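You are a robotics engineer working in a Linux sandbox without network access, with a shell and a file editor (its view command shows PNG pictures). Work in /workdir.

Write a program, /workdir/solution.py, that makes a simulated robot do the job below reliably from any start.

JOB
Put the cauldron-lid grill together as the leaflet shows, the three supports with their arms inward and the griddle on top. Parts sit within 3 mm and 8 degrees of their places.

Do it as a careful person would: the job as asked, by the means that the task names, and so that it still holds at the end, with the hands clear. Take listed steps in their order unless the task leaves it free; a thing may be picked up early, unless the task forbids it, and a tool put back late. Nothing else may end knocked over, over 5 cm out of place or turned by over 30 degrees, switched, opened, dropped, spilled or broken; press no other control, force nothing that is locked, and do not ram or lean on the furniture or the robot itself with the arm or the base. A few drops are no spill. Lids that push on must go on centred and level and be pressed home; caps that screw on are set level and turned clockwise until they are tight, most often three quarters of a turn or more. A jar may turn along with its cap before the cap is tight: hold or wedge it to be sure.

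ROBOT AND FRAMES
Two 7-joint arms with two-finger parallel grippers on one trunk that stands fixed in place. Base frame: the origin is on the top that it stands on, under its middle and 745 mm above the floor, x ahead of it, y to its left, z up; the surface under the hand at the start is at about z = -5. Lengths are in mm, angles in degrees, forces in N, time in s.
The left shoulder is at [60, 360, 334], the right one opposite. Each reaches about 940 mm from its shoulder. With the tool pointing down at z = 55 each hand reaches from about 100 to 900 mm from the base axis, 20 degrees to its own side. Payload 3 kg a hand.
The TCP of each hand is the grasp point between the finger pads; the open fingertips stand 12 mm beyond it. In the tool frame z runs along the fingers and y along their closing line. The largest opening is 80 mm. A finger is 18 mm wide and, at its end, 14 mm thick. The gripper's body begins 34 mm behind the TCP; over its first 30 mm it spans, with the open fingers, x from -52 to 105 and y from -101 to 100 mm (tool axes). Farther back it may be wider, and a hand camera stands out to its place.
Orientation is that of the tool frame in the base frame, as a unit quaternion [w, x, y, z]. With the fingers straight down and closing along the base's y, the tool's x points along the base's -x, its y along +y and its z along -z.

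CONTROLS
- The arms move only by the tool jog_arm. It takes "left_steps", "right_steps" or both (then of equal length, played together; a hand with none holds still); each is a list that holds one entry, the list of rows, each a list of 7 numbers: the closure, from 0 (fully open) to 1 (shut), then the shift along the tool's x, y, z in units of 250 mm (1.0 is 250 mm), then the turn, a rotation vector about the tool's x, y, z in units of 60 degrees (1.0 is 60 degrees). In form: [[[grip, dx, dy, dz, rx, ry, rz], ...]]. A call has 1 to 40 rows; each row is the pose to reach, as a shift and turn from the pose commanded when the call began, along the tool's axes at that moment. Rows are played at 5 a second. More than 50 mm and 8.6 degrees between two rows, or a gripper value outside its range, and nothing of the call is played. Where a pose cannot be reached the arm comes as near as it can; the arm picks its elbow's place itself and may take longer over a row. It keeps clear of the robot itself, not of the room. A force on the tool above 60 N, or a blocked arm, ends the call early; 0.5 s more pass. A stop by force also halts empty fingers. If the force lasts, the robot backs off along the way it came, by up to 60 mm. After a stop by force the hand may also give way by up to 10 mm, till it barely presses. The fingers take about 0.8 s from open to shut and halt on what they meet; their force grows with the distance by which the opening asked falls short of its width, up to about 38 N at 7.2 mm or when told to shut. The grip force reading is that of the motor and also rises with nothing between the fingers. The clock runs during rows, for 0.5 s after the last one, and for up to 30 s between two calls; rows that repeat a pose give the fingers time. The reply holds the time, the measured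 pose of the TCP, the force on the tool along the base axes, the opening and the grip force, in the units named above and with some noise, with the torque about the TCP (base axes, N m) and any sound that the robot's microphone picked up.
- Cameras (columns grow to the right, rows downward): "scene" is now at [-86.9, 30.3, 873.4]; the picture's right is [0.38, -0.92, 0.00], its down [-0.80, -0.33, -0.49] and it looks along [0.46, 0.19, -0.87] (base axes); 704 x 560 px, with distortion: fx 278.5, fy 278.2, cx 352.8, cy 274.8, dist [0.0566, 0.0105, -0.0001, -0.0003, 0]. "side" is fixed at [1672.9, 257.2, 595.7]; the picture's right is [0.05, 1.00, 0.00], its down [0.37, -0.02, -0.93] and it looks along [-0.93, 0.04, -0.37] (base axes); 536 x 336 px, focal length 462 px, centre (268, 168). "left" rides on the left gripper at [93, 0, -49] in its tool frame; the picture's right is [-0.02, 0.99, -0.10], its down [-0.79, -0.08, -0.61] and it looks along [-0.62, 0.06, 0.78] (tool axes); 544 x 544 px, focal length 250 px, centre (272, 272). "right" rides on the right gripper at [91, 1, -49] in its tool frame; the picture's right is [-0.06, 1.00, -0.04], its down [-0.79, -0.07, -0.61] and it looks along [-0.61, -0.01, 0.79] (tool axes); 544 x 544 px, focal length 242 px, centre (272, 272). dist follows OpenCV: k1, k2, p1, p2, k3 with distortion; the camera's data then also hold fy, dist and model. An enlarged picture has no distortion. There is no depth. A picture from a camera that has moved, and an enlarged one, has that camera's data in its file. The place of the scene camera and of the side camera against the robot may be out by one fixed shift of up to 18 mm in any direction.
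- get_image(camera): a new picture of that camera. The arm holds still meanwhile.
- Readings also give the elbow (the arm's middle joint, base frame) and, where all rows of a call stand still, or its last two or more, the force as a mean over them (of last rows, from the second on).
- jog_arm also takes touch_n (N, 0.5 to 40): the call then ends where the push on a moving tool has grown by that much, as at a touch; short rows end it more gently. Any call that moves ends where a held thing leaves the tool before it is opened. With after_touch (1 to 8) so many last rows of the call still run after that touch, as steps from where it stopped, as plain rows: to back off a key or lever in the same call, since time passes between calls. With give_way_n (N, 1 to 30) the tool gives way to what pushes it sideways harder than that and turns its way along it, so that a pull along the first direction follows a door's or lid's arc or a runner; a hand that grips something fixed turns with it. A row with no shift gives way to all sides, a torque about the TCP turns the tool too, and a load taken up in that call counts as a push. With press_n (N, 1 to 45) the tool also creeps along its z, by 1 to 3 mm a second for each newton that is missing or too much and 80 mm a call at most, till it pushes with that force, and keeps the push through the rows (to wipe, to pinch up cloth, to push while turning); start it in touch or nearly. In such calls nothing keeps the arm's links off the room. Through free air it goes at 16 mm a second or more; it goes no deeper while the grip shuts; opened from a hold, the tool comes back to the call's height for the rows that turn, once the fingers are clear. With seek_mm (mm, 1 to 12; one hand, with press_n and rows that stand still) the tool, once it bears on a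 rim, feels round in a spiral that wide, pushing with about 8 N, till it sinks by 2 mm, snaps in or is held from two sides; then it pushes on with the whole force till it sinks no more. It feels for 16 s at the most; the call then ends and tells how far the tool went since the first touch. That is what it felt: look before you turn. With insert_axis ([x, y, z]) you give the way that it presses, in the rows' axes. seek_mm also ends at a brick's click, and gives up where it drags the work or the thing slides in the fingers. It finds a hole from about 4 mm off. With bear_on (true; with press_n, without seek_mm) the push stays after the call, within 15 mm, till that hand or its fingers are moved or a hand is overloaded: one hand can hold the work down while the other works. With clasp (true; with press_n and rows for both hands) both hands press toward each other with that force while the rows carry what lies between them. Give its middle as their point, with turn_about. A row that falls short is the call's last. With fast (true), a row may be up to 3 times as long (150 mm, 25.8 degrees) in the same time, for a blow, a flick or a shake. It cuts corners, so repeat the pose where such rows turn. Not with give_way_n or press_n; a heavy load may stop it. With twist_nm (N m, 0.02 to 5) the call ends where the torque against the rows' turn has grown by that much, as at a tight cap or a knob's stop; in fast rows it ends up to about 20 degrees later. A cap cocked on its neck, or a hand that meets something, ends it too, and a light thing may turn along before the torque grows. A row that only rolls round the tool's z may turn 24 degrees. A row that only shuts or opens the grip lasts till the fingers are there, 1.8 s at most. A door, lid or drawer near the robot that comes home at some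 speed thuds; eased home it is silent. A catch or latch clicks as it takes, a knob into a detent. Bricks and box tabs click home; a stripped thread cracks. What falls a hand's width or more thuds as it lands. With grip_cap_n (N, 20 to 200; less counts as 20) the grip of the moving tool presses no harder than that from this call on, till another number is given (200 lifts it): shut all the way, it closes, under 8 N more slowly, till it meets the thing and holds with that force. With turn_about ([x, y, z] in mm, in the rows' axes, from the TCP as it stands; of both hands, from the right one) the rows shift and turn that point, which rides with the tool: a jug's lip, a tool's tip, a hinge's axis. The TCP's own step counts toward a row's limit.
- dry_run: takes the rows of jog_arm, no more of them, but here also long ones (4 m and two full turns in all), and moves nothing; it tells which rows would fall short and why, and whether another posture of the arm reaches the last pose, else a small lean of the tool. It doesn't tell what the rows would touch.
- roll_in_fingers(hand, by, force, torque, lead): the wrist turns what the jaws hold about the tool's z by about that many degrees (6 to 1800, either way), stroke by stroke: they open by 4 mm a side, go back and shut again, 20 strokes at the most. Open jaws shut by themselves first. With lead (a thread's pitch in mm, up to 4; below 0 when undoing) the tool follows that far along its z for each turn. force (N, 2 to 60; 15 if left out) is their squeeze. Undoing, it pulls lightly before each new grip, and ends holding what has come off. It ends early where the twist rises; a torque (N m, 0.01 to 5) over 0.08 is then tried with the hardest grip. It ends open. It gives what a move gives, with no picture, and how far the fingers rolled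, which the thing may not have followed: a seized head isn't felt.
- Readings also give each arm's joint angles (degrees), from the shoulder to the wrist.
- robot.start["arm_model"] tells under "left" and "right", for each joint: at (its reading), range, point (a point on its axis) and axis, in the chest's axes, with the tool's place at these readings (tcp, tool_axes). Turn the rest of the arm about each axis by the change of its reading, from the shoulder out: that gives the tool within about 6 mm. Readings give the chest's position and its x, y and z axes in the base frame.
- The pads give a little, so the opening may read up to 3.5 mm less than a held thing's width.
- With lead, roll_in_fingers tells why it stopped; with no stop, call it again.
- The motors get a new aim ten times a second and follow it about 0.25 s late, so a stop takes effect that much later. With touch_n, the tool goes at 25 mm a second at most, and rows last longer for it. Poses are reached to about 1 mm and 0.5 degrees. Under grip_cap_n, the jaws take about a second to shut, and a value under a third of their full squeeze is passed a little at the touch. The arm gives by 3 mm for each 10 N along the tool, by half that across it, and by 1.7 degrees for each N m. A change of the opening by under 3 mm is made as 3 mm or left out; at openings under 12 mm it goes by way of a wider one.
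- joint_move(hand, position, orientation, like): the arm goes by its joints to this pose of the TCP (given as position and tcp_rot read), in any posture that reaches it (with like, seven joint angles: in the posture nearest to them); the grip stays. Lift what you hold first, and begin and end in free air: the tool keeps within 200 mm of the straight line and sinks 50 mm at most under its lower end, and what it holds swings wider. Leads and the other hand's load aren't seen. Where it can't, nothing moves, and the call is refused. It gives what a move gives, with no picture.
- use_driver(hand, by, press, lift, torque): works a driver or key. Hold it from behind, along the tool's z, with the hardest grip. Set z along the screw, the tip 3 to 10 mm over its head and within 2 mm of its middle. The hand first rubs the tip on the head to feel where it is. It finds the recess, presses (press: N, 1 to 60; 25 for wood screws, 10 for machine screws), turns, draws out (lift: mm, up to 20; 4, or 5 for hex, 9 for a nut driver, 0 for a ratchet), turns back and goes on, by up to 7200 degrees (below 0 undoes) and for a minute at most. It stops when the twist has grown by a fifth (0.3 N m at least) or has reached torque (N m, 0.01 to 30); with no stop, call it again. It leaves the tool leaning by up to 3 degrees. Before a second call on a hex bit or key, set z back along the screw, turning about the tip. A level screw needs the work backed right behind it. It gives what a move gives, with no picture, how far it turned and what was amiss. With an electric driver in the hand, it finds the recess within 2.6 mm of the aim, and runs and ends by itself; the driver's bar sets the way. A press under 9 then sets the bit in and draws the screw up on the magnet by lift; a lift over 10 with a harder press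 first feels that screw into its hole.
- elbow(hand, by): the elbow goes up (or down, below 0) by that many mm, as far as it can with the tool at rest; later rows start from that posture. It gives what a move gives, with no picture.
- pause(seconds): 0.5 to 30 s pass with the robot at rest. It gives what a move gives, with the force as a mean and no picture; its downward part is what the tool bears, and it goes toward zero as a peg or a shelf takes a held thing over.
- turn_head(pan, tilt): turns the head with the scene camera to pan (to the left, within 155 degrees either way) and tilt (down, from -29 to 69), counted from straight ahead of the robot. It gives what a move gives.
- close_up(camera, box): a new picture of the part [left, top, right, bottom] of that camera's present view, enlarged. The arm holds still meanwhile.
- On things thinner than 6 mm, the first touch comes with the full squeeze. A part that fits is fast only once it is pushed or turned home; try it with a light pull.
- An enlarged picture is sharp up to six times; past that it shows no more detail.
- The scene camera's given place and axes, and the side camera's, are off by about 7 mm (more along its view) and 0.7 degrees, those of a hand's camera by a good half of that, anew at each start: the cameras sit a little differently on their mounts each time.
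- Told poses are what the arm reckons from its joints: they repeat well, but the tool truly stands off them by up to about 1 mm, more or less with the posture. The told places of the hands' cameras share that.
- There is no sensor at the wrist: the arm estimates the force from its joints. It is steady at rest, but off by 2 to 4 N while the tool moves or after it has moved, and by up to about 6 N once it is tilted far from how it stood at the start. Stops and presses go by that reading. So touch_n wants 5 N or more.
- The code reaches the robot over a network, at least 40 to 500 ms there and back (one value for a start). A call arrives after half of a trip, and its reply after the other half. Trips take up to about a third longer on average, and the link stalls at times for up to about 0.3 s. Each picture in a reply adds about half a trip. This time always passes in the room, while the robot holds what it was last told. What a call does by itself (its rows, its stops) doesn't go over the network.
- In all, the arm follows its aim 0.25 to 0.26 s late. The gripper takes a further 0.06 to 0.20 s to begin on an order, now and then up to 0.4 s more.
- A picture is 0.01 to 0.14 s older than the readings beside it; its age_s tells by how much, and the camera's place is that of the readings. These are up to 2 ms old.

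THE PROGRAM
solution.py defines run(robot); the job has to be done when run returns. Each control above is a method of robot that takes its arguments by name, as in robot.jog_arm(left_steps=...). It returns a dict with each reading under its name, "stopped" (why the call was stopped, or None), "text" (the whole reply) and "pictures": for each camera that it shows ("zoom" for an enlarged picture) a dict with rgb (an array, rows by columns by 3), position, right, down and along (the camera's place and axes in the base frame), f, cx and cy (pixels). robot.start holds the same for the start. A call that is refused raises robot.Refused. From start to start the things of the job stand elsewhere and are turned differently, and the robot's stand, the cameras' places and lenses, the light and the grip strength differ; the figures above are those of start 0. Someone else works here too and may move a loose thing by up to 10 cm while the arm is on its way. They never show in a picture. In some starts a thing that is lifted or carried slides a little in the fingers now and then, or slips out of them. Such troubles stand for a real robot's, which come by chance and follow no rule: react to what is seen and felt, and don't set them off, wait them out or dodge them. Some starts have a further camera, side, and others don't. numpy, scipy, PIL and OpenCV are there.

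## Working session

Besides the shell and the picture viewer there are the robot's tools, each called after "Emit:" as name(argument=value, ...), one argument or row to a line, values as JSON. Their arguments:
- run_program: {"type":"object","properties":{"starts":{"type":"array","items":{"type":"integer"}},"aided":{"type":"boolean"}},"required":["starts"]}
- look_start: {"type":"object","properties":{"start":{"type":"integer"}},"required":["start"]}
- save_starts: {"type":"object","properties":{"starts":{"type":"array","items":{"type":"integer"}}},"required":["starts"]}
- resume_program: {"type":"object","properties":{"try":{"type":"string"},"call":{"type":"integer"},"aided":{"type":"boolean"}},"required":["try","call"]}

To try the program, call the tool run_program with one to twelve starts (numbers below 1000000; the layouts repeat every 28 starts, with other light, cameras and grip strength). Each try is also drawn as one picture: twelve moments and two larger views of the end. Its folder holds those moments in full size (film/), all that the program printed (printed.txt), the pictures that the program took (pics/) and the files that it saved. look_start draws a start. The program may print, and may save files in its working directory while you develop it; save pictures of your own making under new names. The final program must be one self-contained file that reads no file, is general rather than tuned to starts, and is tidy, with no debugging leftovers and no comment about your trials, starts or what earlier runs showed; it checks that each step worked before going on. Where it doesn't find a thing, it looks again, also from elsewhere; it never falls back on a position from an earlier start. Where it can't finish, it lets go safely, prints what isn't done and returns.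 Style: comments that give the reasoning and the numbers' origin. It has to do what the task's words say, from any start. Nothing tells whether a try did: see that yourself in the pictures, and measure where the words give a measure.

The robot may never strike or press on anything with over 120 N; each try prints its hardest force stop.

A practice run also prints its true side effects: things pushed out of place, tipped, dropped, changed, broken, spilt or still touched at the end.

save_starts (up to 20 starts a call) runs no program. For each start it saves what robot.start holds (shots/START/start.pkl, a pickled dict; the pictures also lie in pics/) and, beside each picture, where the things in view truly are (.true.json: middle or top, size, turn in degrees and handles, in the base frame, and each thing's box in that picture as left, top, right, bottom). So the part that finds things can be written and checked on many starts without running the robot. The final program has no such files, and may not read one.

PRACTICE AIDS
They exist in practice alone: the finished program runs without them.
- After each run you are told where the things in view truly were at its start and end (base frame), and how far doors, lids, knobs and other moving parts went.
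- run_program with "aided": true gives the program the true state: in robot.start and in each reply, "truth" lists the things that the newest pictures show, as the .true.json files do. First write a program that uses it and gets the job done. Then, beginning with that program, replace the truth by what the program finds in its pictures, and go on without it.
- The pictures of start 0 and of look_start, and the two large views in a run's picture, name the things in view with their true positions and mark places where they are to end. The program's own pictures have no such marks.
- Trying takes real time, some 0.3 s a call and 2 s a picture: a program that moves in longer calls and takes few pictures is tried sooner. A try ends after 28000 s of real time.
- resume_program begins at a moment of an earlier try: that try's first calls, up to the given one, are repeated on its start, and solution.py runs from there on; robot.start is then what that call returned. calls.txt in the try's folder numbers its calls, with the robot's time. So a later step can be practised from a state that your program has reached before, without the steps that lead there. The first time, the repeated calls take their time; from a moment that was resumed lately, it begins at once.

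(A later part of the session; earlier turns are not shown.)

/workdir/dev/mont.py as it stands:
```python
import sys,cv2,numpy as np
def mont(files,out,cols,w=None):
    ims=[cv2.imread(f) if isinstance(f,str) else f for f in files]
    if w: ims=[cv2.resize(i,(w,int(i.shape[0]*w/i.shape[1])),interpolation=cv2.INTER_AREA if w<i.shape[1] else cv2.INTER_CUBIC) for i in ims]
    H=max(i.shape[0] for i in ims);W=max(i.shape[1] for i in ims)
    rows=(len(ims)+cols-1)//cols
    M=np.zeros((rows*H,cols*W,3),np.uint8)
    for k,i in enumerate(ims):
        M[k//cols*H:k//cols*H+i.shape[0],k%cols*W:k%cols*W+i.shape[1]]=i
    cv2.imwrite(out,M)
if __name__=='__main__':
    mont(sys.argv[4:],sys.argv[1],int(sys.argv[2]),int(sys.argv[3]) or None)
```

View /workdir/dev/m.png

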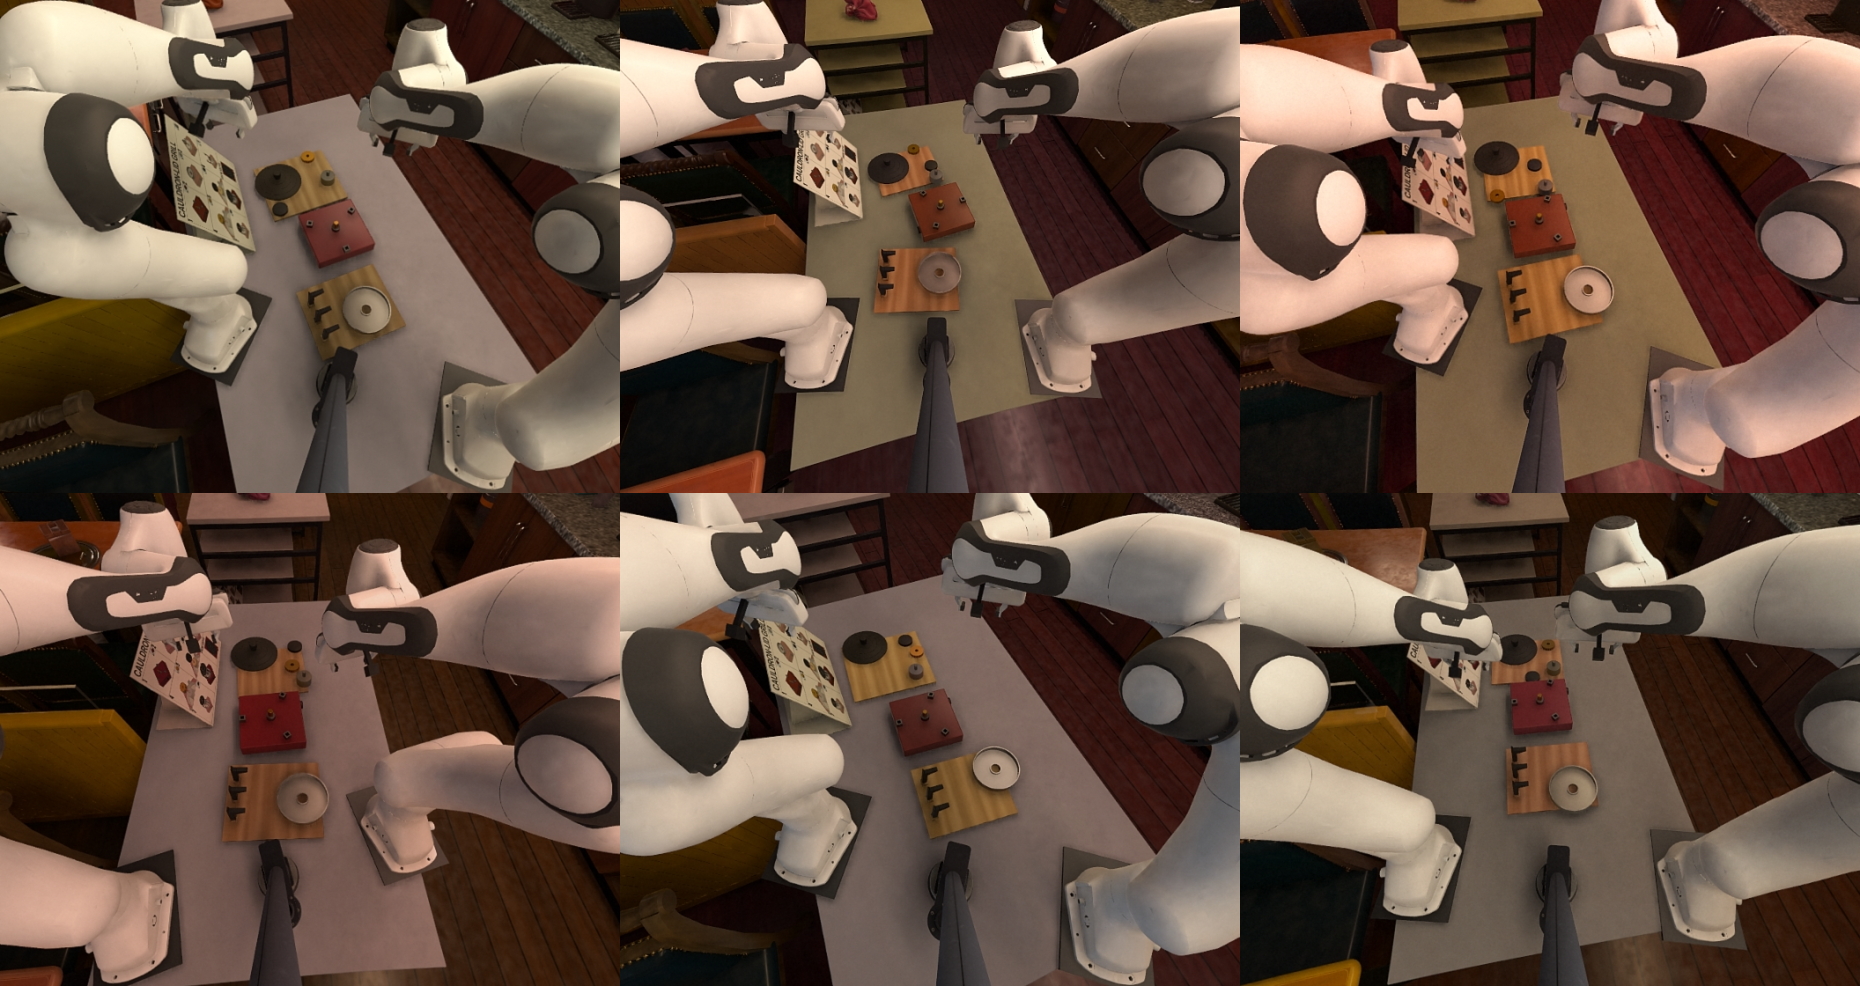

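```bash
cd /workdir; for n in "burner cap" "burner head" "flame ring" "griddle" "drip pan" "grill body"; do echo "-- $n"; grep "$n" dev/summ.txt | cut -c28- | tr -d '[],' | sed 's/\.0//g' | paste - - ; done; grep "lid support" dev/summ.txt | cut -c28- | tr -d '[],' | sed 's/\.0//g' | paste - - -
```

```text
-- burner cap
777 342 11 59 59 14 14 19 -8 30 	465 369 11 56 56 13 65 0 4 17 
758 30 14 60 60 14 136 0 7 21 	695 267 12 59 59 14 -147 0 5 19 
815 -301 9 61 61 15 -9 0 2 17 	757 341 7 53 53 12 99 0 1 13 
707 134 12 58 58 14 46 0 5 19 	565 -460 9 56 56 13 74 0 2 15 
656 272 12 55 55 13 -16 0 6 19 	675 -276 8 54 54 13 2 0 2 14 
670 -501 13 54 54 13 -151 0 7 20 	722 16 8 54 54 13 171 0 2 14 
486 -496 13 61 61 15 25 0 6 21 	768 290 8 53 53 13 155 0 2 14 
607 -509 7 58 58 14 -13 0 0 14 	749 304 12 58 58 14 -2 0 5 19 
742 366 9 62 62 15 65 0 2 16 	850 94 12 55 55 13 127 0 5 18 
773 25 10 55 55 13 175 0 3 16 	889 125 3 58 58 14 -169 12 -10 16 
723 384 13 58 58 14 112 0 6 20 	788 290 16 56 56 13 -106 0 9 23 
145 94 8 61 61 14 -141 0 1 15 	721 95 8 56 56 13 -11 0 1 15 
796 89 11 60 60 14 45 0 4 18 	717 315 12 55 55 13 148 17 -4 28 
577 -441 17 57 57 13 -169 0 10 23 	825 308 11 60 60 14 -165 0 4 18 
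777 342 11 59 59 14 14 19 -8 30 	465 369 11 56 56 13 65 0 4 17 
758 30 14 60 60 14 136 0 7 21 	695 267 12 59 59 14 -147 0 5 19 
-- burner head
590 319 31 56 56 52 -103 0 5 57 	651 257 29 53 53 49 -95 0 4 53 
683 7 33 56 56 52 37 0 7 60 	593 190 31 56 56 52 2 0 5 57 
628 -279 29 58 58 54 -54 0 2 56 	615 260 24 50 50 46 38 0 1 47 
751 55 31 55 55 51 -87 0 5 56 	475 -385 27 53 53 49 -8 0 2 51 
559 244 30 52 52 48 119 0 6 54 	553 -235 25 51 51 47 -14 0 2 49 
588 -149 27 51 51 47 -138 19 -7 60 	660 -204 25 51 51 47 155 0 2 49 
414 -428 33 58 58 54 60 0 6 60 	621 189 25 50 50 47 13 0 2 48 
415 -375 22 55 55 51 -131 18 -13 57 	565 207 30 55 55 51 52 0 5 56 
666 469 29 58 58 54 25 0 2 56 	593 275 24 52 52 48 54 12 -8 55 
606 157 27 52 52 48 -97 0 3 52 	686 57 25 55 55 51 -119 0 0 51 
599 214 27 55 55 51 -158 16 -6 61 	606 183 34 53 53 49 -3 0 9 59 
289 161 27 58 58 53 54 0 1 54 	784 74 26 53 53 49 -161 0 1 51 
651 49 30 57 57 53 61 0 4 57 	579 245 33 52 52 49 56 0 8 57 
503 -319 35 54 54 50 -162 0 10 60 	690 244 30 57 57 52 -164 0 4 56 
590 319 31 56 56 52 -103 0 5 57 	651 257 29 53 53 49 -95 0 4 53 
683 7 33 56 56 52 37 0 7 60 	593 190 31 56 56 52 2 0 5 57 
-- flame ring
688 266 12 56 56 13 143 0 5 19 	732 369 11 53 53 13 112 0 4 17 
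859 114 14 56 56 14 78 0 7 21 	501 350 12 56 56 14 74 0 5 19 
714 -258 9 58 58 14 30 0 2 16 	712 285 7 50 50 12 -63 0 1 13 
890 86 12 55 55 13 8 0 5 18 	649 -500 9 53 53 13 -162 0 2 15 
466 365 12 52 52 12 -117 0 6 18 	744 -301 8 51 51 12 -173 0 2 14 
559 -316 13 51 51 12 164 0 7 19 	678 -99 8 51 51 12 85 0 2 14 
570 -536 13 58 58 14 -78 0 6 20 	696 264 8 50 50 12 134 0 2 14 
579 -426 7 55 55 13 178 0 0 14 	716 372 11 55 55 13 2 0 5 18 
664 298 9 58 58 14 -8 0 2 16 	758 62 11 52 52 13 -61 0 5 18 
679 109 10 52 52 13 -171 0 3 16 	784 77 7 55 55 13 -91 0 0 13 
680 270 13 55 55 13 -168 0 6 19 	653 281 16 53 53 13 67 0 9 22 
214 158 8 58 58 14 99 0 1 14 	670 178 8 53 53 13 -133 0 1 14 
723 63 11 57 57 14 89 0 4 18 	532 308 15 52 52 13 -178 0 8 21 
640 -483 16 54 54 13 64 0 10 23 	755 270 10 57 57 14 119 0 4 17 
688 266 12 56 56 13 143 0 5 19 	732 369 11 53 53 13 112 0 4 17 
859 114 14 56 56 14 78 0 7 21 	501 350 12 56 56 14 74 0 5 19 
-- griddle
593 474 32 184 184 54 85 0 5 59 	580 428 30 174 174 51 -23 0 4 55 
744 222 34 186 186 54 30 0 7 62 	684 426 32 185 185 54 -179 0 5 59 
828 -131 30 192 192 56 50 0 2 58 	689 476 25 164 164 48 4 0 1 49 
859 219 32 180 180 53 -44 0 5 58 	714 -312 28 173 173 51 -54 0 2 53 
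618 469 31 171 171 50 -29 0 6 56 	723 -76 26 168 168 49 48 0 2 51 
714 -292 31 169 169 49 -108 0 7 56 	843 -100 26 168 168 49 20 0 2 51 
592 -334 34 191 191 56 -8 0 6 62 	635 429 26 166 166 49 81 0 2 50 
680 -308 27 181 181 53 -45 0 0 53 	551 385 31 182 182 53 -115 0 5 58 
550 415 30 192 192 56 -101 0 2 58 	817 255 30 171 171 50 -116 0 5 55 
785 178 28 171 171 50 0 0 3 53 	788 289 26 180 180 53 143 0 0 53 
604 439 32 181 181 53 132 0 6 59 	617 424 35 175 175 51 -77 0 9 61 
257 -10 28 190 190 55 176 0 1 56 	831 219 27 175 175 51 161 0 1 52 
691 206 31 188 188 55 4 0 4 59 	572 470 34 173 173 50 -19 0 8 59 
696 -294 36 178 178 52 -132 0 10 62 	648 386 31 186 186 54 162 0 4 58 
593 475 32 184 184 54 85 0 5 59 	580 428 30 174 174 51 -23 0 4 55 
744 222 34 186 186 54 30 0 7 62 	684 426 32 185 185 54 -179 0 5 59 
-- drip pan
240 50 17 148 145 23 -163 0 6 28 	217 -18 14 140 137 21 55 0 3 25 
242 -8 19 151 147 23 173 0 7 30 	254 -55 17 150 146 23 14 0 6 28 
181 -127 15 155 151 24 -50 0 3 27 	324 -61 11 133 130 20 -104 0 1 21 
260 -35 16 146 142 22 -149 0 5 27 	177 -186 13 140 137 21 -54 0 2 24 
166 3 16 138 135 21 -144 0 5 26 	148 -42 11 136 132 21 83 0 1 22 
155 -35 16 136 133 21 71 0 6 27 	190 -106 10 136 133 21 173 7 -10 30 
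175 -106 18 155 151 24 -105 0 6 30 	315 -8 11 134 131 21 -66 0 1 21 
134 -110 12 147 143 22 -114 0 0 23 	328 -83 17 147 143 22 142 0 6 28 
180 -69 15 155 152 24 81 0 3 27 	253 -44 15 139 135 21 -127 0 4 26 
202 -116 13 139 135 21 -45 0 2 23 	277 -12 12 146 142 22 166 0 1 23 
281 -14 17 146 143 22 81 0 6 28 	294 -23 20 142 138 22 92 0 9 31 
798 253 13 153 150 23 157 0 1 25 	273 -33 11 141 138 22 82 0 1 22 
193 -11 17 152 148 23 27 0 5 28 	211 66 18 140 136 21 -87 0 8 29 
128 -107 20 144 140 22 25 0 9 31 	301 3 15 151 147 23 -4 0 3 26 
240 50 17 148 145 23 -163 0 6 28 	217 -18 14 140 137 21 55 0 3 25 
242 -8 19 151 147 23 173 0 7 30 	254 -55 17 150 146 23 14 0 6 28 
-- grill body
425 184 40 206 214 90 26 0 -5 85 	437 155 36 195 203 85 132 0 -6 79 
499 -9 42 209 218 91 -161 0 -3 88 	427 157 40 208 217 91 30 0 -5 86 
473 -114 39 216 224 94 -11 0 -7 86 	426 173 32 185 192 80 32 0 -8 72 
564 87 39 202 210 88 10 0 -5 82 	394 -248 35 195 203 85 -36 0 -8 77 
411 109 37 192 199 83 119 0 -4 79 	426 -124 33 189 196 82 -14 0 -8 74 
368 -289 38 190 197 82 -42 0 -4 79 	485 -139 33 189 197 82 -5 0 -8 74 
357 -242 42 215 224 94 -43 0 -4 89 	432 168 32 187 194 81 36 0 -8 73 
376 -204 35 204 212 89 -38 0 -10 79 	416 146 40 204 212 89 36 0 -5 84 
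418 181 39 216 225 94 41 0 -8 86 	523 100 37 193 200 84 3 0 -5 79 
449 33 34 192 200 84 10 0 -7 76 	489 94 35 202 210 88 10 0 -9 79 
424 202 40 203 211 88 41 0 -4 84 	441 159 42 197 205 86 35 0 -1 85 
510 120 37 213 222 93 -174 0 -9 83 	517 84 34 196 204 85 19 0 -9 76 
455 56 40 211 220 92 6 0 -6 86 	367 218 40 194 202 84 31 0 -2 82 
321 -301 43 200 208 87 -36 0 -1 86 	480 162 38 209 218 91 26 0 -7 84 
425 184 40 206 214 90 26 0 -5 85 	437 155 36 195 203 85 132 0 -6 79 
499 -9 42 209 218 91 -161 0 -3 88 	427 157 40 208 217 91 30 0 -5 86 
87 114 55 45 12 101 128 3 4 107 	132 150 55 45 12 101 128 3 4 107 	176 185 55 45 12 101 128 3 4 107 
109 57 51 43 12 96 132 3 2 100 	149 93 51 43 12 96 132 3 2 100 	188 130 51 43 12 96 132 3 2 100 
167 160 57 46 13 102 92 4 5 110 	224 162 57 46 13 102 92 4 5 110 	282 164 57 46 13 102 92 4 5 110 
104 108 56 46 13 102 122 3 4 108 	153 138 56 46 13 102 122 4 3 108 	201 168 56 46 13 102 122 3 4 108 
179 65 55 47 13 106 74 4 1 110 	236 49 55 47 13 106 74 4 1 110 	293 33 55 47 13 106 74 4 1 110 
153 63 46 41 11 90 121 3 -1 92 	196 89 46 41 11 90 121 3 -1 92 	240 115 45 41 11 90 121 3 -1 92 
234 118 54 44 12 99 100 3 3 104 	289 127 54 44 12 99 100 3 3 104 	343 137 54 44 12 99 100 3 3 104 
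182 -9 49 43 12 95 61 3 0 98 	229 -35 49 43 12 95 61 3 0 98 	276 -61 49 43 12 95 61 3 0 98 
67 135 52 42 12 94 121 3 4 100 	113 163 52 42 12 94 121 3 4 100 	158 190 52 42 12 94 121 3 4 100 
199 69 47 42 11 92 73 3 -1 94 	248 54 47 42 11 92 73 3 -1 94 	298 39 47 42 11 92 73 3 -1 94 
236 68 52 42 11 93 56 3 4 99 	280 39 52 42 11 93 56 3 4 99 	323 10 52 42 11 93 56 3 4 99 
272 106 47 42 11 93 65 3 -1 94 	319 84 47 42 11 93 65 3 -1 94 	366 61 47 42 11 93 65 3 -1 94 
219 49 58 47 13 105 47 3 4 112 	262 9 58 47 13 105 47 4 4 112 	306 -31 58 47 13 105 47 4 4 112 
126 74 46 41 11 91 133 3 -1 93 	164 109 46 41 11 91 133 3 -1 93 	202 144 46 41 11 91 133 3 -1 93 
212 59 50 45 12 100 52 3 -1 101 	256 24 50 45 12 100 52 3 -1 101 	300 -10 50 45 12 100 52 3 -1 101 
121 44 55 45 12 100 127 3 4 106 	166 78 55 45 12 100 127 3 4 106 	211 112 55 45 12 100 127 3 4 106 
91 88 55 48 13 106 131 3 1 109 	136 127 55 48 13 106 131 3 1 109 	181 166 55 48 13 106 131 3 1 109 
159 151 51 42 12 94 105 3 3 99 	210 164 51 42 12 94 105 3 3 99 	261 178 51 42 12 94 105 3 3 99 
121 63 49 42 12 94 105 3 1 97 	173 76 49 42 12 94 105 3 1 97 	224 90 49 42 12 94 105 3 1 97 
159 105 50 45 12 99 106 3 -1 100 	212 120 50 45 12 99 106 3 -1 100 	266 136 50 45 12 99 106 3 -1 100 
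109 119 55 45 12 99 128 3 4 106 	153 153 55 45 12 99 128 3 4 106 	197 187 55 45 12 99 128 3 4 106 
126 56 57 43 12 97 129 3 7 106 	168 90 57 43 12 97 129 3 7 106 	210 124 57 43 12 97 129 3 7 106 
756 68 53 47 13 104 -80 4 -1 106 	813 79 53 47 13 104 -80 4 -1 106 	871 90 53 47 13 104 -80 4 -1 106 
207 141 48 43 12 96 91 3 -1 97 	261 142 48 43 12 96 91 3 -1 97 	315 143 48 43 12 96 91 3 -1 97 
123 126 56 46 13 103 101 4 3 109 	180 137 56 46 13 103 101 4 3 109 	237 148 56 46 13 103 101 3 3 109 
47 145 54 43 12 95 127 3 6 103 	89 177 54 43 12 95 127 3 6 103 	132 209 54 43 12 95 127 3 6 103 
198 68 58 44 12 98 52 3 8 108 	241 34 58 44 12 98 52 3 8 108 	284 0 58 44 12 98 52 3 8 108 
158 118 54 46 13 103 112 4 1 106 	212 139 54 46 13 103 112 3 1 106 	265 161 54 46 13 103 112 3 1 106 
87 114 55 45 12 101 128 3 4 107 	132 150 55 45 12 101 128 3 4 107 	176 185 55 45 12 101 128 3 4 107 
109 57 51 43 12 96 132 3 2 100 	149 93 51 43 12 96 132 3 2 100 	188 130 51 43 12 96 132 3 2 100 
167 160 57 46 13 102 92 4 5 110 	224 162 57 46 13 102 92 4 5 110 	282 164 57 46 13 102 92 4 5 110 
104 108 56 46 13 102 122 3 4 108 	153 138 56 46 13 102 122 4 3 108 	201 168 56 46 13 102 122 3 4 108 
```

```bash
cd /workdir; cat > solution.py <<'E'
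import numpy as np
def run(robot):
    s=robot.start
    print(s.keys())
    print(s['truth'])
    def proj(p,X):
        d=np.array(X)-p['position']; z=d@p['along']
        return p['cx']+p['f']*(d@p['right'])/z, p['cy']+p['f']*(d@p['down'])/z, p['f']/z
    seen=set()
    for t in s['truth']:
        if t['name'] in seen or 'board' in t['name']: continue
        seen.add(t['name'])
        for cam in ('scene','side'):
            u,v,k=proj(s['pictures'][cam],t['centre'])
            r=max(max(t['size'])*0.7*k,30)
            o=robot.close_up(camera=cam,box=[int(u-r),int(v-r),int(u+r),int(v+r)])
            z=o['pictures']['zoom']
            print(t['name'],cam,z['rgb'].shape,{a:b for a,b in z.items() if a!='rgb'})
    print(o['text'])
E
```

```text
(no output)
```

Emit:
run_program(
  starts=[0],
  aided=true,
)

```text
start 0: the program ran to its end; ended at 2 s after 16 calls; force stops 0; side effects: none; picture: runs/003_start0/film.png
truly, at the start (base frame, mm): grill body middle [425.0, 184.0, 40.0], turned 26.0 degrees; drip pan middle [240.0, 50.0, 17.0], turned -163.0 degrees; burner head middle [590.0, 319.0, 31.0], turned -103.0 degrees; flame ring middle [688.0, 266.0, 12.0], turned 143.0 degrees; burner cap middle [777.0, 342.0, 11.0], turned 14.0 degrees; lid support middle [87.0, 114.0, 55.0], turned 128.0 degrees; lid support middle [132.0, 150.0, 55.0], turned 128.0 degrees; lid support middle [176.0, 185.0, 55.0], turned 128.0 degrees; cauldron lid griddle middle [593.0, 474.0, 32.0], turned 85.0 degrees; grill leaflet middle [395.0, 565.0, 121.0], turned 34.0 degrees; burner parts board middle [619.0, 360.0, 0.0], turned 34.0 degrees
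truly, at the end (base frame, mm): grill body middle [425.0, 184.0, 40.0], turned 26.0 degrees; drip pan middle [240.0, 50.0, 17.0], turned -163.0 degrees; burner head middle [590.0, 319.0, 31.0], turned -103.0 degrees; flame ring middle [688.0, 266.0, 12.0], turned 143.0 degrees; burner cap middle [777.0, 342.0, 11.0], turned 14.0 degrees; lid support middle [87.0, 114.0, 55.0], turned 128.0 degrees; lid support middle [132.0, 150.0, 55.0], turned 128.0 degrees; lid support middle [176.0, 185.0, 55.0], turned 128.0 degrees; cauldron lid griddle middle [593.0, 474.0, 32.0], turned 85.0 degrees; grill leaflet middle [395.0, 565.0, 121.0], turned 34.0 degrees; burner parts board middle [619.0, 360.0, 0.0], turned 34.0 degrees
0.8692]), 'f': 2635.5, 'cx': 180.3, 'cy': 910.6, 'age_s': 0.048}
flame ring side (336, 536, 3) {'position': array([1672.9,  257.2,  595.7]), 'right': array([0.046 , 0.9989, 0.    ]), 'down': array([ 0.3656, -0.0168, -0.9306]), 'along': array([-0.9296,  0.0428, -0.366 ]), 'f': 2584.8, 'cx': 352.0, 'cy': -246.4, 'age_s': 0.021}
burner cap scene (563, 704, 3) {'position': array([-86.9,  30.3, 873.4]), 'right': array([ 0.3829, -0.9238,  0.    ]), 'down': array([-0.803 , -0.3328, -0.4944]), 'along': array([ 0.4568,  0.1893, -0.8692]), 'f': 2656.1, 'cx': 264.5, 'cy': 1103.5, 'age_s': 0.041}
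burner cap side (336, 536, 3) {'position': array([1672.9,  257.2,  595.7]), 'right': array([0.046 , 0.9989, 0.    ]), 'down': array([ 0.3656, -0.0168, -0.9306]), 'along': array([-0.9296,  0.0428, -0.366 ]), 'f': 2584.8, 'cx': 161.6, 'cy': -358.4, 'age_s': 0.038}
lid support scene (563, 704, 3) {'position': array([-86.9,  30.3, 873.4]), 'right': array([ 0.3829, -0.9238,  0.    ]), 'down': array([-0.803 , -0.3328, -0.4944]), 'along': array([ 0.4568,  0.1893, -0.8692]), 'f': 2649.2, 'cx': 387.8, 'cy': -486.4, 'age_s': 0.045}
lid support side (336, 536, 3) {'position': array([1672.9,  257.2,  595.7]), 'right': array([0.046 , 0.9989, 0.    ]), 'down': array([ 0.3656, -0.0168, -0.9306]), 'along': array([-0.9296,  0.0428, -0.366 ]), 'f': 2584.8, 'cx': 604.0, 'cy': 285.6, 'age_s': 0.032}
cauldron lid griddle scene (563, 704, 3) {'position': array([-86.9,  30.3, 873.4]), 'right': array([ 0.3829, -0.9238,  0.    ]), 'down': array([-0.803 , -0.3328, -0.4944]), 'along': array([ 0.4568,  0.1893, -0.8692]), 'f': 2508.9, 'cx': 690.7, 'cy': 902.3, 'age_s': 0.042}
cauldron lid griddle side (336, 536, 3) {'position': array([1672.9,  257.2,  595.7]), 'right': array([0.046 , 0.9989, 0.    ]), 'down': array([ 0.3656, -0.0168, -0.9306]), 'along': array([-0.9296,  0.0428, -0.366 ]), 'f': 1582.5, 'cx': 53.7, 'cy': 6.9, 'age_s': 0.049}
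grill leaflet scene (563, 704, 3) {'position': array([-86.9,  30.3, 873.4]), 'right': array([ 0.3829, -0.9238,  0.    ]), 'down': array([-0.803 , -0.3328, -0.4944]), 'along': array([ 0.4568,  0.1893, -0.8692]), 'f': 991.4, 'cx': 661.2, 'cy': 477.0, 'age_s': 0.035}
grill leaflet side (336, 536, 3) {'position': array([1672.9,  257.2,  595.7]), 'right': array([0.046 , 0.9989, 0.    ]), 'down': array([ 0.3656, -0.0168, -0.9306]), 'along': array([-0.9296,  0.0428, -0.366 ]), 'f': 824.9, 'cx': 119.7, 'cy': 187.7, 'age_s': 0.042}
1.79 times; it has an f, cx and cy of its own
```

```bash
cd /workdir; ls runs/003_start0 runs/003_start0/*/; head -c 3500 runs/003_start0/printed.txt; python3 dev/mont.py dev/m.png 4 500 runs/003_start0/pics/0{01,03,05,07,02,04,06,08,09,11,13,15,10,12,14,16}*.png
```

```text
runs/003_start0:
calls.txt
film
film.png
pics
printed.txt
solution.py

runs/003_start0/film/:
00_0s.png
01_0s.png
02_0s.png
03_0s.png
04_0s.png
05_0s.png
06_2s.png
07_2s.png
08_2s.png
09_2s.png
10_2s.png
11_2s.png

runs/003_start0/pics/:
000_left.json
000_left.png
000_right.json
000_right.png
000_scene.json
000_scene.png
000_side.json
000_side.png
001_zoom.json
001_zoom.png
002_zoom.json
002_zoom.png
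003_zoom.json
003_zoom.png
004_zoom.json
004_zoom.png
005_zoom.json
005_zoom.png
006_zoom.json
006_zoom.png
007_zoom.json
007_zoom.png
008_zoom.json
008_zoom.png
009_zoom.json
009_zoom.png
010_zoom.json
010_zoom.png
011_zoom.json
011_zoom.png
012_zoom.json
012_zoom.png
013_zoom.json
013_zoom.png
014_zoom.json
014_zoom.png
015_zoom.json
015_zoom.png
016_zoom.json
016_zoom.png
dict_keys(['stopped', 'text', 't', 'left_position', 'left_tcp_rot', 'left_ft_force', 'left_wrist_torque', 'left_finger_gap', 'left_finger_force', 'left_joint angles', 'left_elbow', 'right_position', 'right_tcp_rot', 'right_ft_force', 'right_wrist_torque', 'right_finger_gap', 'right_finger_force', 'right_joint angles', 'right_elbow', 'chest position', 'chest axes', 'head pan, tilt', 'truth', 'pictures', 'arm_model'])
[{'name': 'grill body', 'centre': [425.0, 184.0, 40.0], 'size': [206.0, 214.0, 90.0], 'yaw': 26.0, 'tilt': 0, 'foot_top_z': [-5.0, 85.0]}, {'name': 'drip pan', 'centre': [240.0, 50.0, 17.0], 'size': [148.0, 145.0, 23.0], 'yaw': -163.0, 'tilt': 0, 'foot_top_z': [6.0, 28.0]}, {'name': 'burner head', 'centre': [590.0, 319.0, 31.0], 'size': [56.0, 56.0, 52.0], 'yaw': -103.0, 'tilt': 0, 'foot_top_z': [5.0, 57.0]}, {'name': 'flame ring', 'centre': [688.0, 266.0, 12.0], 'size': [56.0, 56.0, 13.0], 'yaw': 143.0, 'tilt': 0, 'foot_top_z': [5.0, 19.0]}, {'name': 'burner cap', 'centre': [777.0, 342.0, 11.0], 'size': [59.0, 59.0, 14.0], 'yaw': 14.0, 'tilt': 19, 'foot_top_z': [-8.0, 30.0]}, {'name': 'lid support', 'centre': [87.0, 114.0, 55.0], 'size': [45.0, 12.0, 101.0], 'yaw': 128.0, 'tilt': 3, 'foot_top_z': [4.0, 107.0]}, {'name': 'lid support', 'centre': [132.0, 150.0, 55.0], 'size': [45.0, 12.0, 101.0], 'yaw': 128.0, 'tilt': 3, 'foot_top_z': [4.0, 107.0]}, {'name': 'lid support', 'centre': [176.0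, 185.0, 55.0], 'size': [45.0, 12.0, 101.0], 'yaw': 128.0, 'tilt': 3, 'foot_top_z': [4.0, 107.0]}, {'name': 'cauldron lid griddle', 'centre': [593.0, 474.0, 32.0], 'size': [184.0, 184.0, 54.0], 'yaw': 85.0, 'tilt': 0, 'foot_top_z': [5.0, 59.0]}, {'name': 'grill leaflet', 'centre': [395.0, 565.0, 121.0], 'size': [399.0, 183.0, 252.0], 'yaw': 34.0, 'tilt': 0, 'foot_top_z': [-5.0, 248.0]}, {'name': 'burner parts board', 'centre': [619.0, 360.0, 0.0], 'size': [230.0, 299.0, 10.0], 'yaw': 34.0, 'tilt': 0, 'foot_top_z': [-5.0, 5.0]}]
grill body scene (563, 704, 3) {'position': array([-86.9,  30.3, 873.4]), 'right': array([ 0.3829, -0.9238,  0.    ]), 'down': array([-0.803 , -0.3328, -0.4944]), 'along': array([ 0.4568,  0.1893, -0.8692]), 'f': 1869.0, 'cx': 253.7, 'cy': 380.7, 'age_s': 0.043}
grill body side (336, 536, 3) {'position': array([1672.9,  257.2,  595.7]), 'right': array([0.046 , 0.9989, 0.    ]), 'down': array([ 0.3656, -0.0168, -0.9306]), 'along': array([-0.9296,  0.0428, -0.366 ]), 'f': 1535.5, 'cx': 417.7, 'cy': 99.8, 'age_s': 0.04}
drip pan scene (563, 704, 3) {'position': array([-86.9,  30.3, 873.4]), 'right': array([ 0.3829, -0.9238,  0.    ]), 'down': array([-0.803 , -0.3328, -0.4944]), 'along': array([ 0.4568,  0.1893, -0.8692]), 'f': 2460.4, 'cx': 63.8, 'cy': -134.1, 'age_s': 0.037}
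drip pan side (336, 536, 3) {'position': array([1672.9,  257.2,  595.7]), 'right': array([0.046 , 0.9989, 0.    ]), 'down': array([ 0.3656, -0.0168, -0.9306]), 'along': array([-0.9296,  0.0428, -0.366 ]), 'f': 2501.4, 'cx': 715.1, 'cy': 140.9, 'age_s': 0.024}
burner head scene (563, 704, 3) {'position': array([-86.9,  30.3, 873.4]), 'right': array([ 0.3829, -0.9238,  0.    ]), 'down': array([-0.803 , -0.3328, -0.4944]), 'along': array([ 0.4568,  0.1893, -0.8692]), 'f': 2632.1, 'cx': 378.1, 'cy': 816.3, 'age_s': 0.021}
burner head side (336, 536, 3) {'position': array([1672.9,  257.2,  595.7]), 'right': array([0.046 , 0.9989, 0.    ]), 'down': array([ 0.3656, -0.0168, -0.9306]), 'along': array([-0.9296,  0.0428, -0.366 ]), 'f': 2584.8, 'cx': 245.6, '
```

View /workdir/dev/m.png

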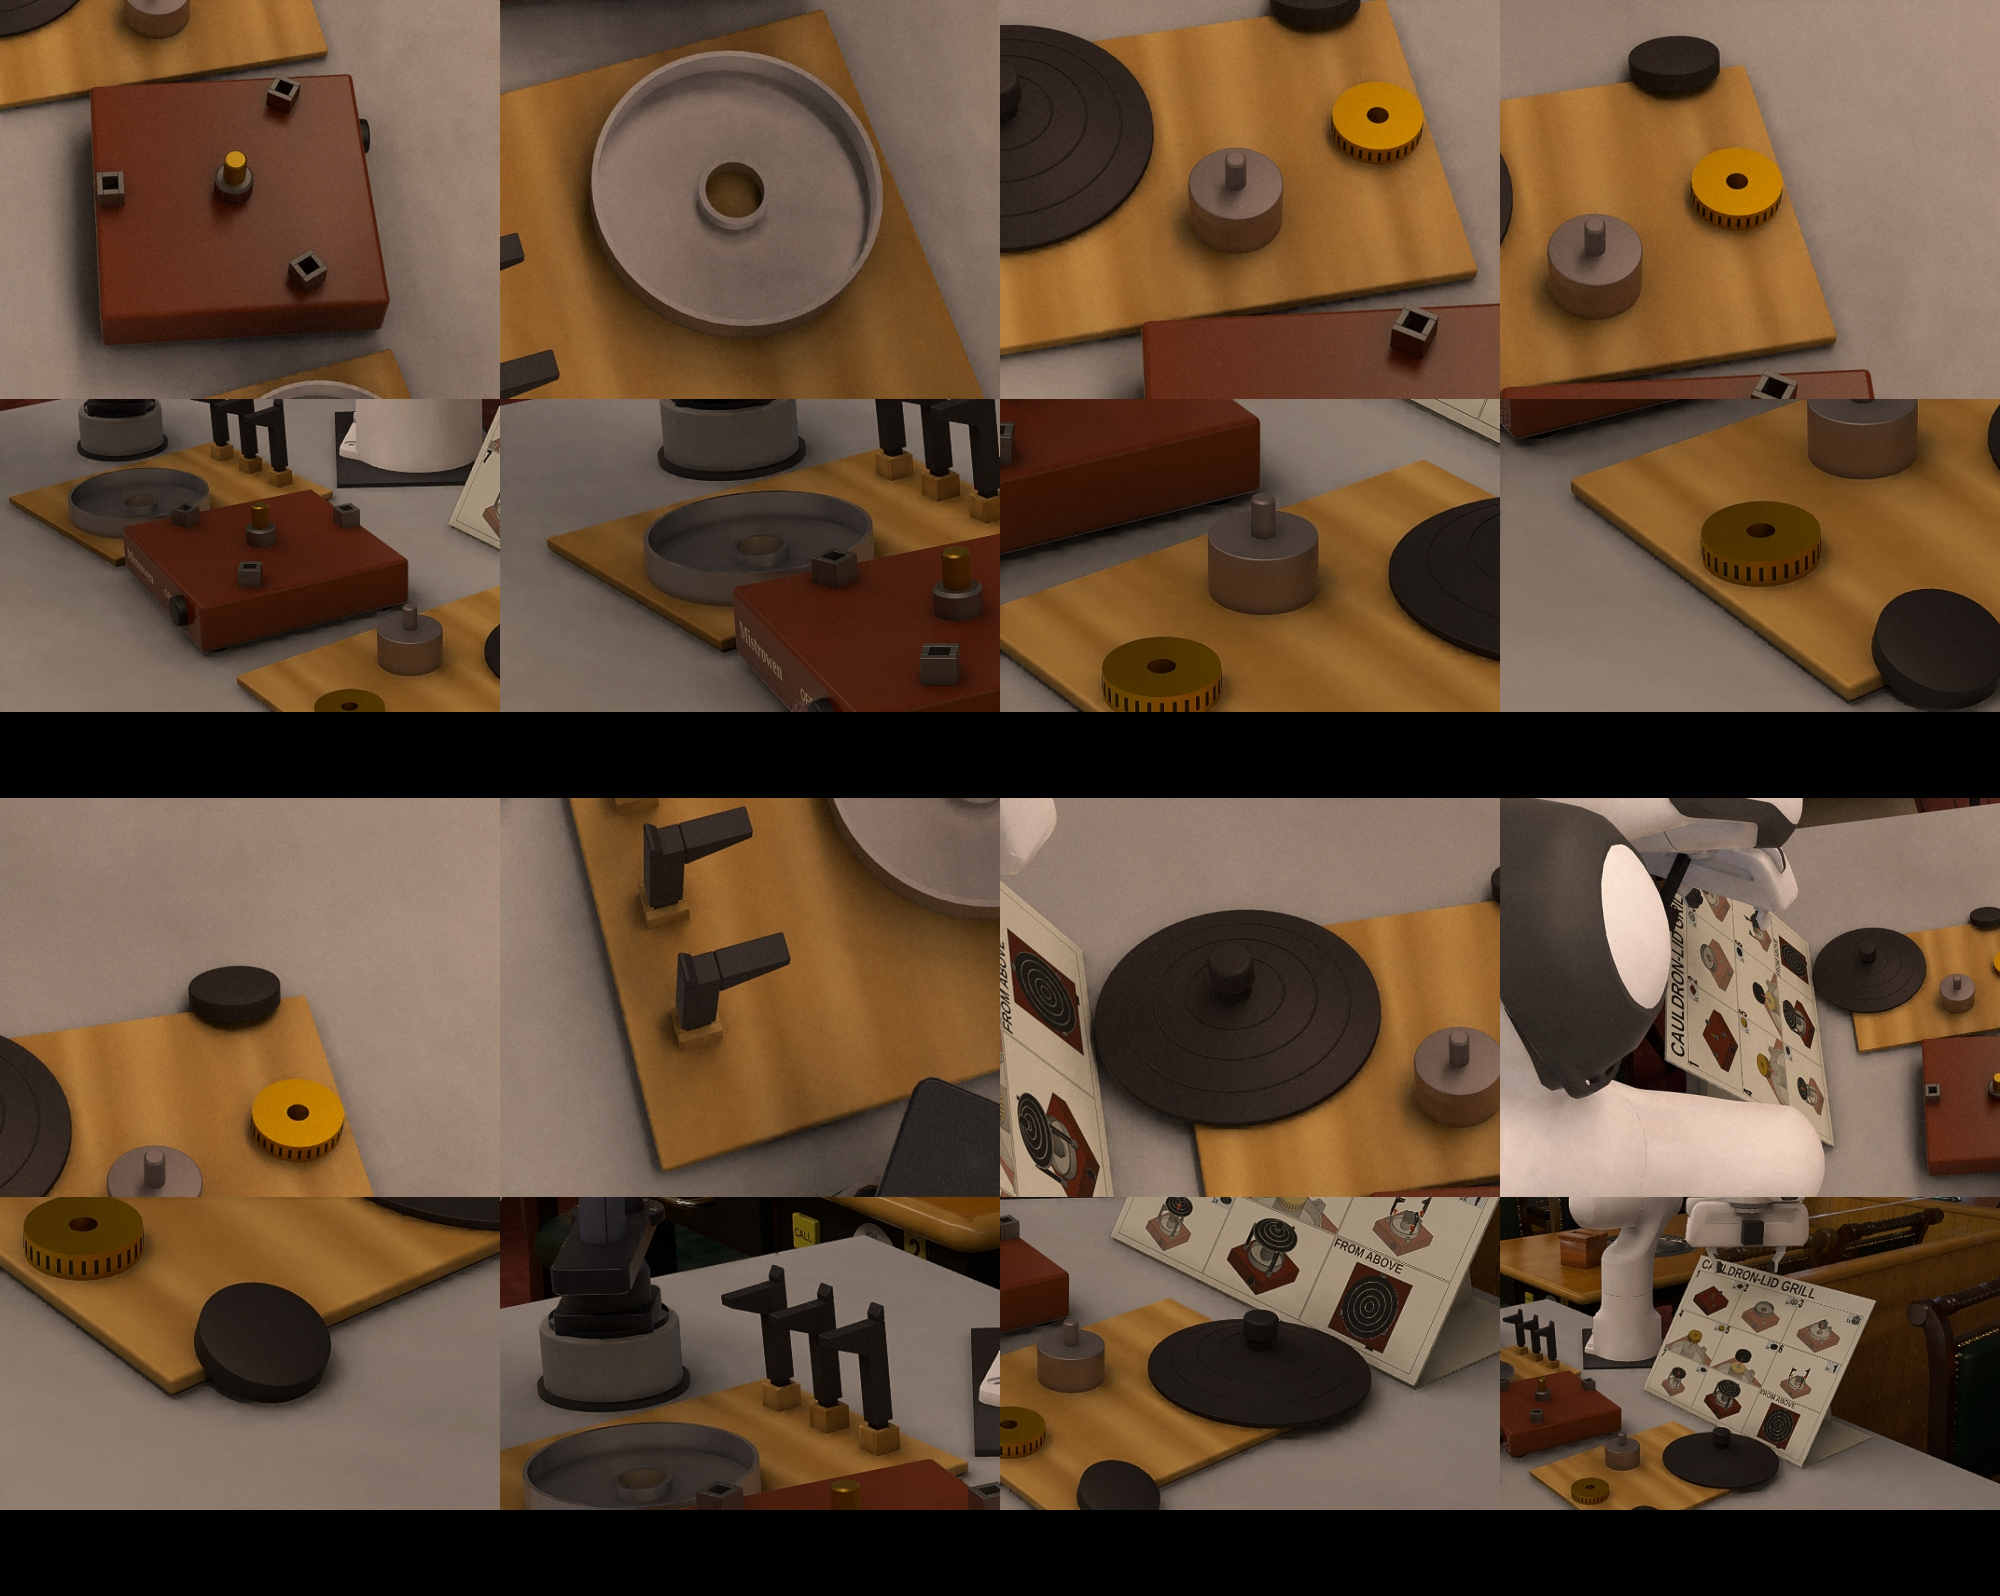

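```bash
cd /workdir; cat > dev/base.py <<'E'
import numpy as np, pickle, cv2
from scipy.spatial.transform import Rotation as Rot
np.set_printoptions(precision=2,suppress=True,linewidth=200)
def unit(v):
    v=np.asarray(v,float); return v/np.linalg.norm(v)
def rotv(v): return Rot.from_rotvec(np.asarray(v,float),degrees=True).as_matrix()
def rvec(R): return Rot.from_matrix(R).as_rotvec(degrees=True)
def rz(a): return rotv([0,0,a])
DOWN=np.diag([-1.,1.,-1.])
def down(yaw,pitch=0): return rz(yaw)@DOWN@rotv([0,pitch,0])
class Arm:
    def __init__(s,robot,side):
        s.robot=robot; s.side=side; s.read(robot.start); s.cp,s.cR=s.p.copy(),s.R.copy(); s.grip=1-s.gap/80 if s.ff<10 else 1
    def read(s,o):
        s.o=o; k=s.side
        s.p=np.array(o[k+'_position'],float); q=o[k+'_tcp_rot']; s.R=Rot.from_quat([*q[1:],q[0]]).as_matrix()
        s.F=np.array(o[k+'_ft_force']); s.T=np.array(o[k+'_wrist_torque']); s.gap=o[k+'_finger_gap']; s.ff=o[k+'_finger_force']; s.q=np.array(o[k+'_joint angles'])
    def go(s,p=None,R=None,grip=None,step=40,turn=7.5,hold=0,**kw):
        p=s.cp if p is None else np.array(p,float); R=s.cR if R is None else R
        if grip is not None: s.grip=grip
        d=s.cR.T@(p-s.cp); r=rvec(s.cR.T@R)
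        n=int(max(1,np.ceil(np.linalg.norm(d)/step),np.ceil(np.linalg.norm(r)/turn)))
        rows=[[float(np.clip(s.grip,0,1)),*(d*min(i,n)/n/250),*(r*min(i,n)/n/60)] for i in range(1,n+1+hold)]
        o=s.robot.jog_arm(**{s.side+'_steps':[[[float(x) for x in w] for w in rows]]},**kw)
        s.read(o)
        if o['stopped'] or 'press_n' in kw or 'give_way_n' in kw: s.cp,s.cR=s.p.copy(),s.R.copy()
        else: s.cp,s.cR=p,R
        print(s.side,'t',o['t'],'p',s.p,'err',s.p-p,rvec(R.T@s.R),'F',s.F,'T',s.T,'gap',s.gap,s.ff,'q',s.q,o['stopped'],list(o.get('pictures',{})))
        return o
def proj(p,X):
    d=np.array(X)-p['position']; z=d@p['along']
    return p['cx']+p['f']*(d@p['right'])/z, p['cy']+p['f']*(d@p['down'])/z, p['f']/z
def zoom(robot,cam,pic,X,r):
    u,v,k=proj(pic,X); r=r*k
    return robot.close_up(camera=cam,box=[int(u-r),int(v-r),int(u+r),int(v+r)])['pictures']['zoom']
E
cat dev/base.py - > solution.py <<'E'
def run(robot):
    s=robot.start
    L,R=Arm(robot,'left'),Arm(robot,'right')
    o=L.go([400,600,520]); print(o['text'])
    lf=[t for t in s['truth'] if 'leaflet' in t['name']][0]
    c=np.array(lf['centre']); n=rz(lf['yaw'])@[0,1,0]
    R.go(c-n*190+[0,0,100],down(lf['yaw']+90-20,-35))
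    o=robot.get_image(camera='right'); print(o['text'])
    p=o['pictures']['right']
    zoom(robot,'right',p,c,220)
    e=rz(lf['yaw'])@[1,0,0]; up=unit(n*170+[0,0,250])
    for j in (1,0,-1):
        for i in (-1,0,1):
            try: zoom(robot,'right',p,c+e*i*130+up*(j*88-18),70)
            except robot.Refused as x: print(x)
    robot.get_image(camera='scene')
    robot.get_image(camera='side')
E
```

```text
(no output)
```

Emit:
run_program(
  starts=[0],
  aided=true,
)

```text
start 0: the program ran to its end; ended at 7 s after 15 calls; force stops 0; side effects: none; picture: runs/004_start0/film.png
truly, at the start (base frame, mm): grill body middle [425.0, 184.0, 40.0], turned 26.0 degrees; drip pan middle [240.0, 50.0, 17.0], turned -163.0 degrees; burner head middle [590.0, 319.0, 31.0], turned -103.0 degrees; flame ring middle [688.0, 266.0, 12.0], turned 143.0 degrees; burner cap middle [777.0, 342.0, 11.0], turned 14.0 degrees; lid support middle [87.0, 114.0, 55.0], turned 128.0 degrees; lid support middle [132.0, 150.0, 55.0], turned 128.0 degrees; lid support middle [176.0, 185.0, 55.0], turned 128.0 degrees; cauldron lid griddle middle [593.0, 474.0, 32.0], turned 85.0 degrees; grill leaflet middle [395.0, 565.0, 121.0], turned 34.0 degrees; burner parts board middle [619.0, 360.0, 0.0], turned 34.0 degrees
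truly, at the end (base frame, mm): grill body middle [425.0, 184.0, 40.0], turned 26.0 degrees; drip pan middle [240.0, 50.0, 17.0], turned -163.0 degrees; burner head middle [590.0, 319.0, 31.0], turned -103.0 degrees; flame ring middle [688.0, 266.0, 12.0], turned 143.0 degrees; burner cap middle [777.0, 342.0, 11.0], turned 14.0 degrees; lid support middle [87.0, 114.0, 55.0], turned 128.0 degrees; lid support middle [132.0, 150.0, 55.0], turned 128.0 degrees; lid support middle [176.0, 185.0, 55.0], turned 128.0 degrees; cauldron lid griddle middle [593.0, 474.0, 32.0], turned 85.0 degrees; grill leaflet middle [395.0, 565.0, 121.0], turned 34.0 degrees; burner parts board middle [619.0, 360.0, 0.0], turned 34.0 degrees
left t 2.0 p [399.9 599.9 520.2] err [-0.1 -0.1  0.2] [0. 0. 0.] F [ 0.5  0.8 -0.4] T [ 0.14 -0.05  0.09] gap 80.0 0.1 q [-30.4 -25.   -3.7 116.5  -1.5  88.4 -33.7] None []
t: 2.0
left_position: [399.9, 599.9, 520.2]
left_tcp_rot: [0.001, 0.0, 1.0, 0.0]
left_ft_force: [0.5, 0.8, -0.4]
left_wrist_torque: [0.14, -0.05, 0.09]
left_finger_gap: 80.0
left_finger_force: 0.1
left_joint angles: [-30.4, -25.0, -3.7, 116.5, -1.5, 88.4, -33.7]
left_elbow: [6.1, 334.9, 654.9]
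right_position: [653.7, 4.1, 327.1]
right_tcp_rot: [0.0, 0.0, 1.0, 0.0]
right_ft_force: [0.1, 0.0, 0.0]
right_wrist_torque: [0.01, 0.01, -0.01]
right_finger_gap: 80.0
right_finger_force: 0.1
right_joint angles: [27.9, 27.3, 4.7, 81.2, -2.3, 71.6, 32.8]
right_elbow: [250.0, -251.8, 577.1]
left joints allow a turn about the tool's z of: [240.0, -220.0]
chest position: [-0.0, -0.1, 334.0]
chest axes: [[1.0, 0.0, 0.0], [0.0, 1.0, 0.0], [0.0, 0.0, 1.0]]
head pan, tilt: [22.5, 60.4]
right t 5.6 p [502.  402.9 222. ] err [ 0.75 -4.58  1.  ] [0.34 0.29 0.97] F [ 0.1 -2.7  0.5] T [ 0.23 -0.04 -0.2 ] gap 80.0 0.1 q [ 47.2  75.3  32.3  26.9  -4.7  57.6 -51.3] None []
taken
```

```bash
cd /workdir; ls runs/004_start0/pics/*.png | xargs -n1 basename | tr '\n' ' '; python3 - <<'E'
import sys; sys.path.insert(0,'dev')
from mont import *
import glob
fs=sorted(glob.glob('runs/004_start0/pics/*zoom.png'))
ims=[cv2.imread(f)[::-1,::-1] for f in fs]
mont(ims[1:],'dev/m.png',3)
E
```

```text
000_left.png 000_right.png 000_scene.png 000_side.png 004_right.png 005_zoom.png 006_zoom.png 007_zoom.png 008_zoom.png 009_zoom.png 010_zoom.png 011_zoom.png 012_zoom.png 013_zoom.png 014_zoom.png 015_scene.png 016_side.png 
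```

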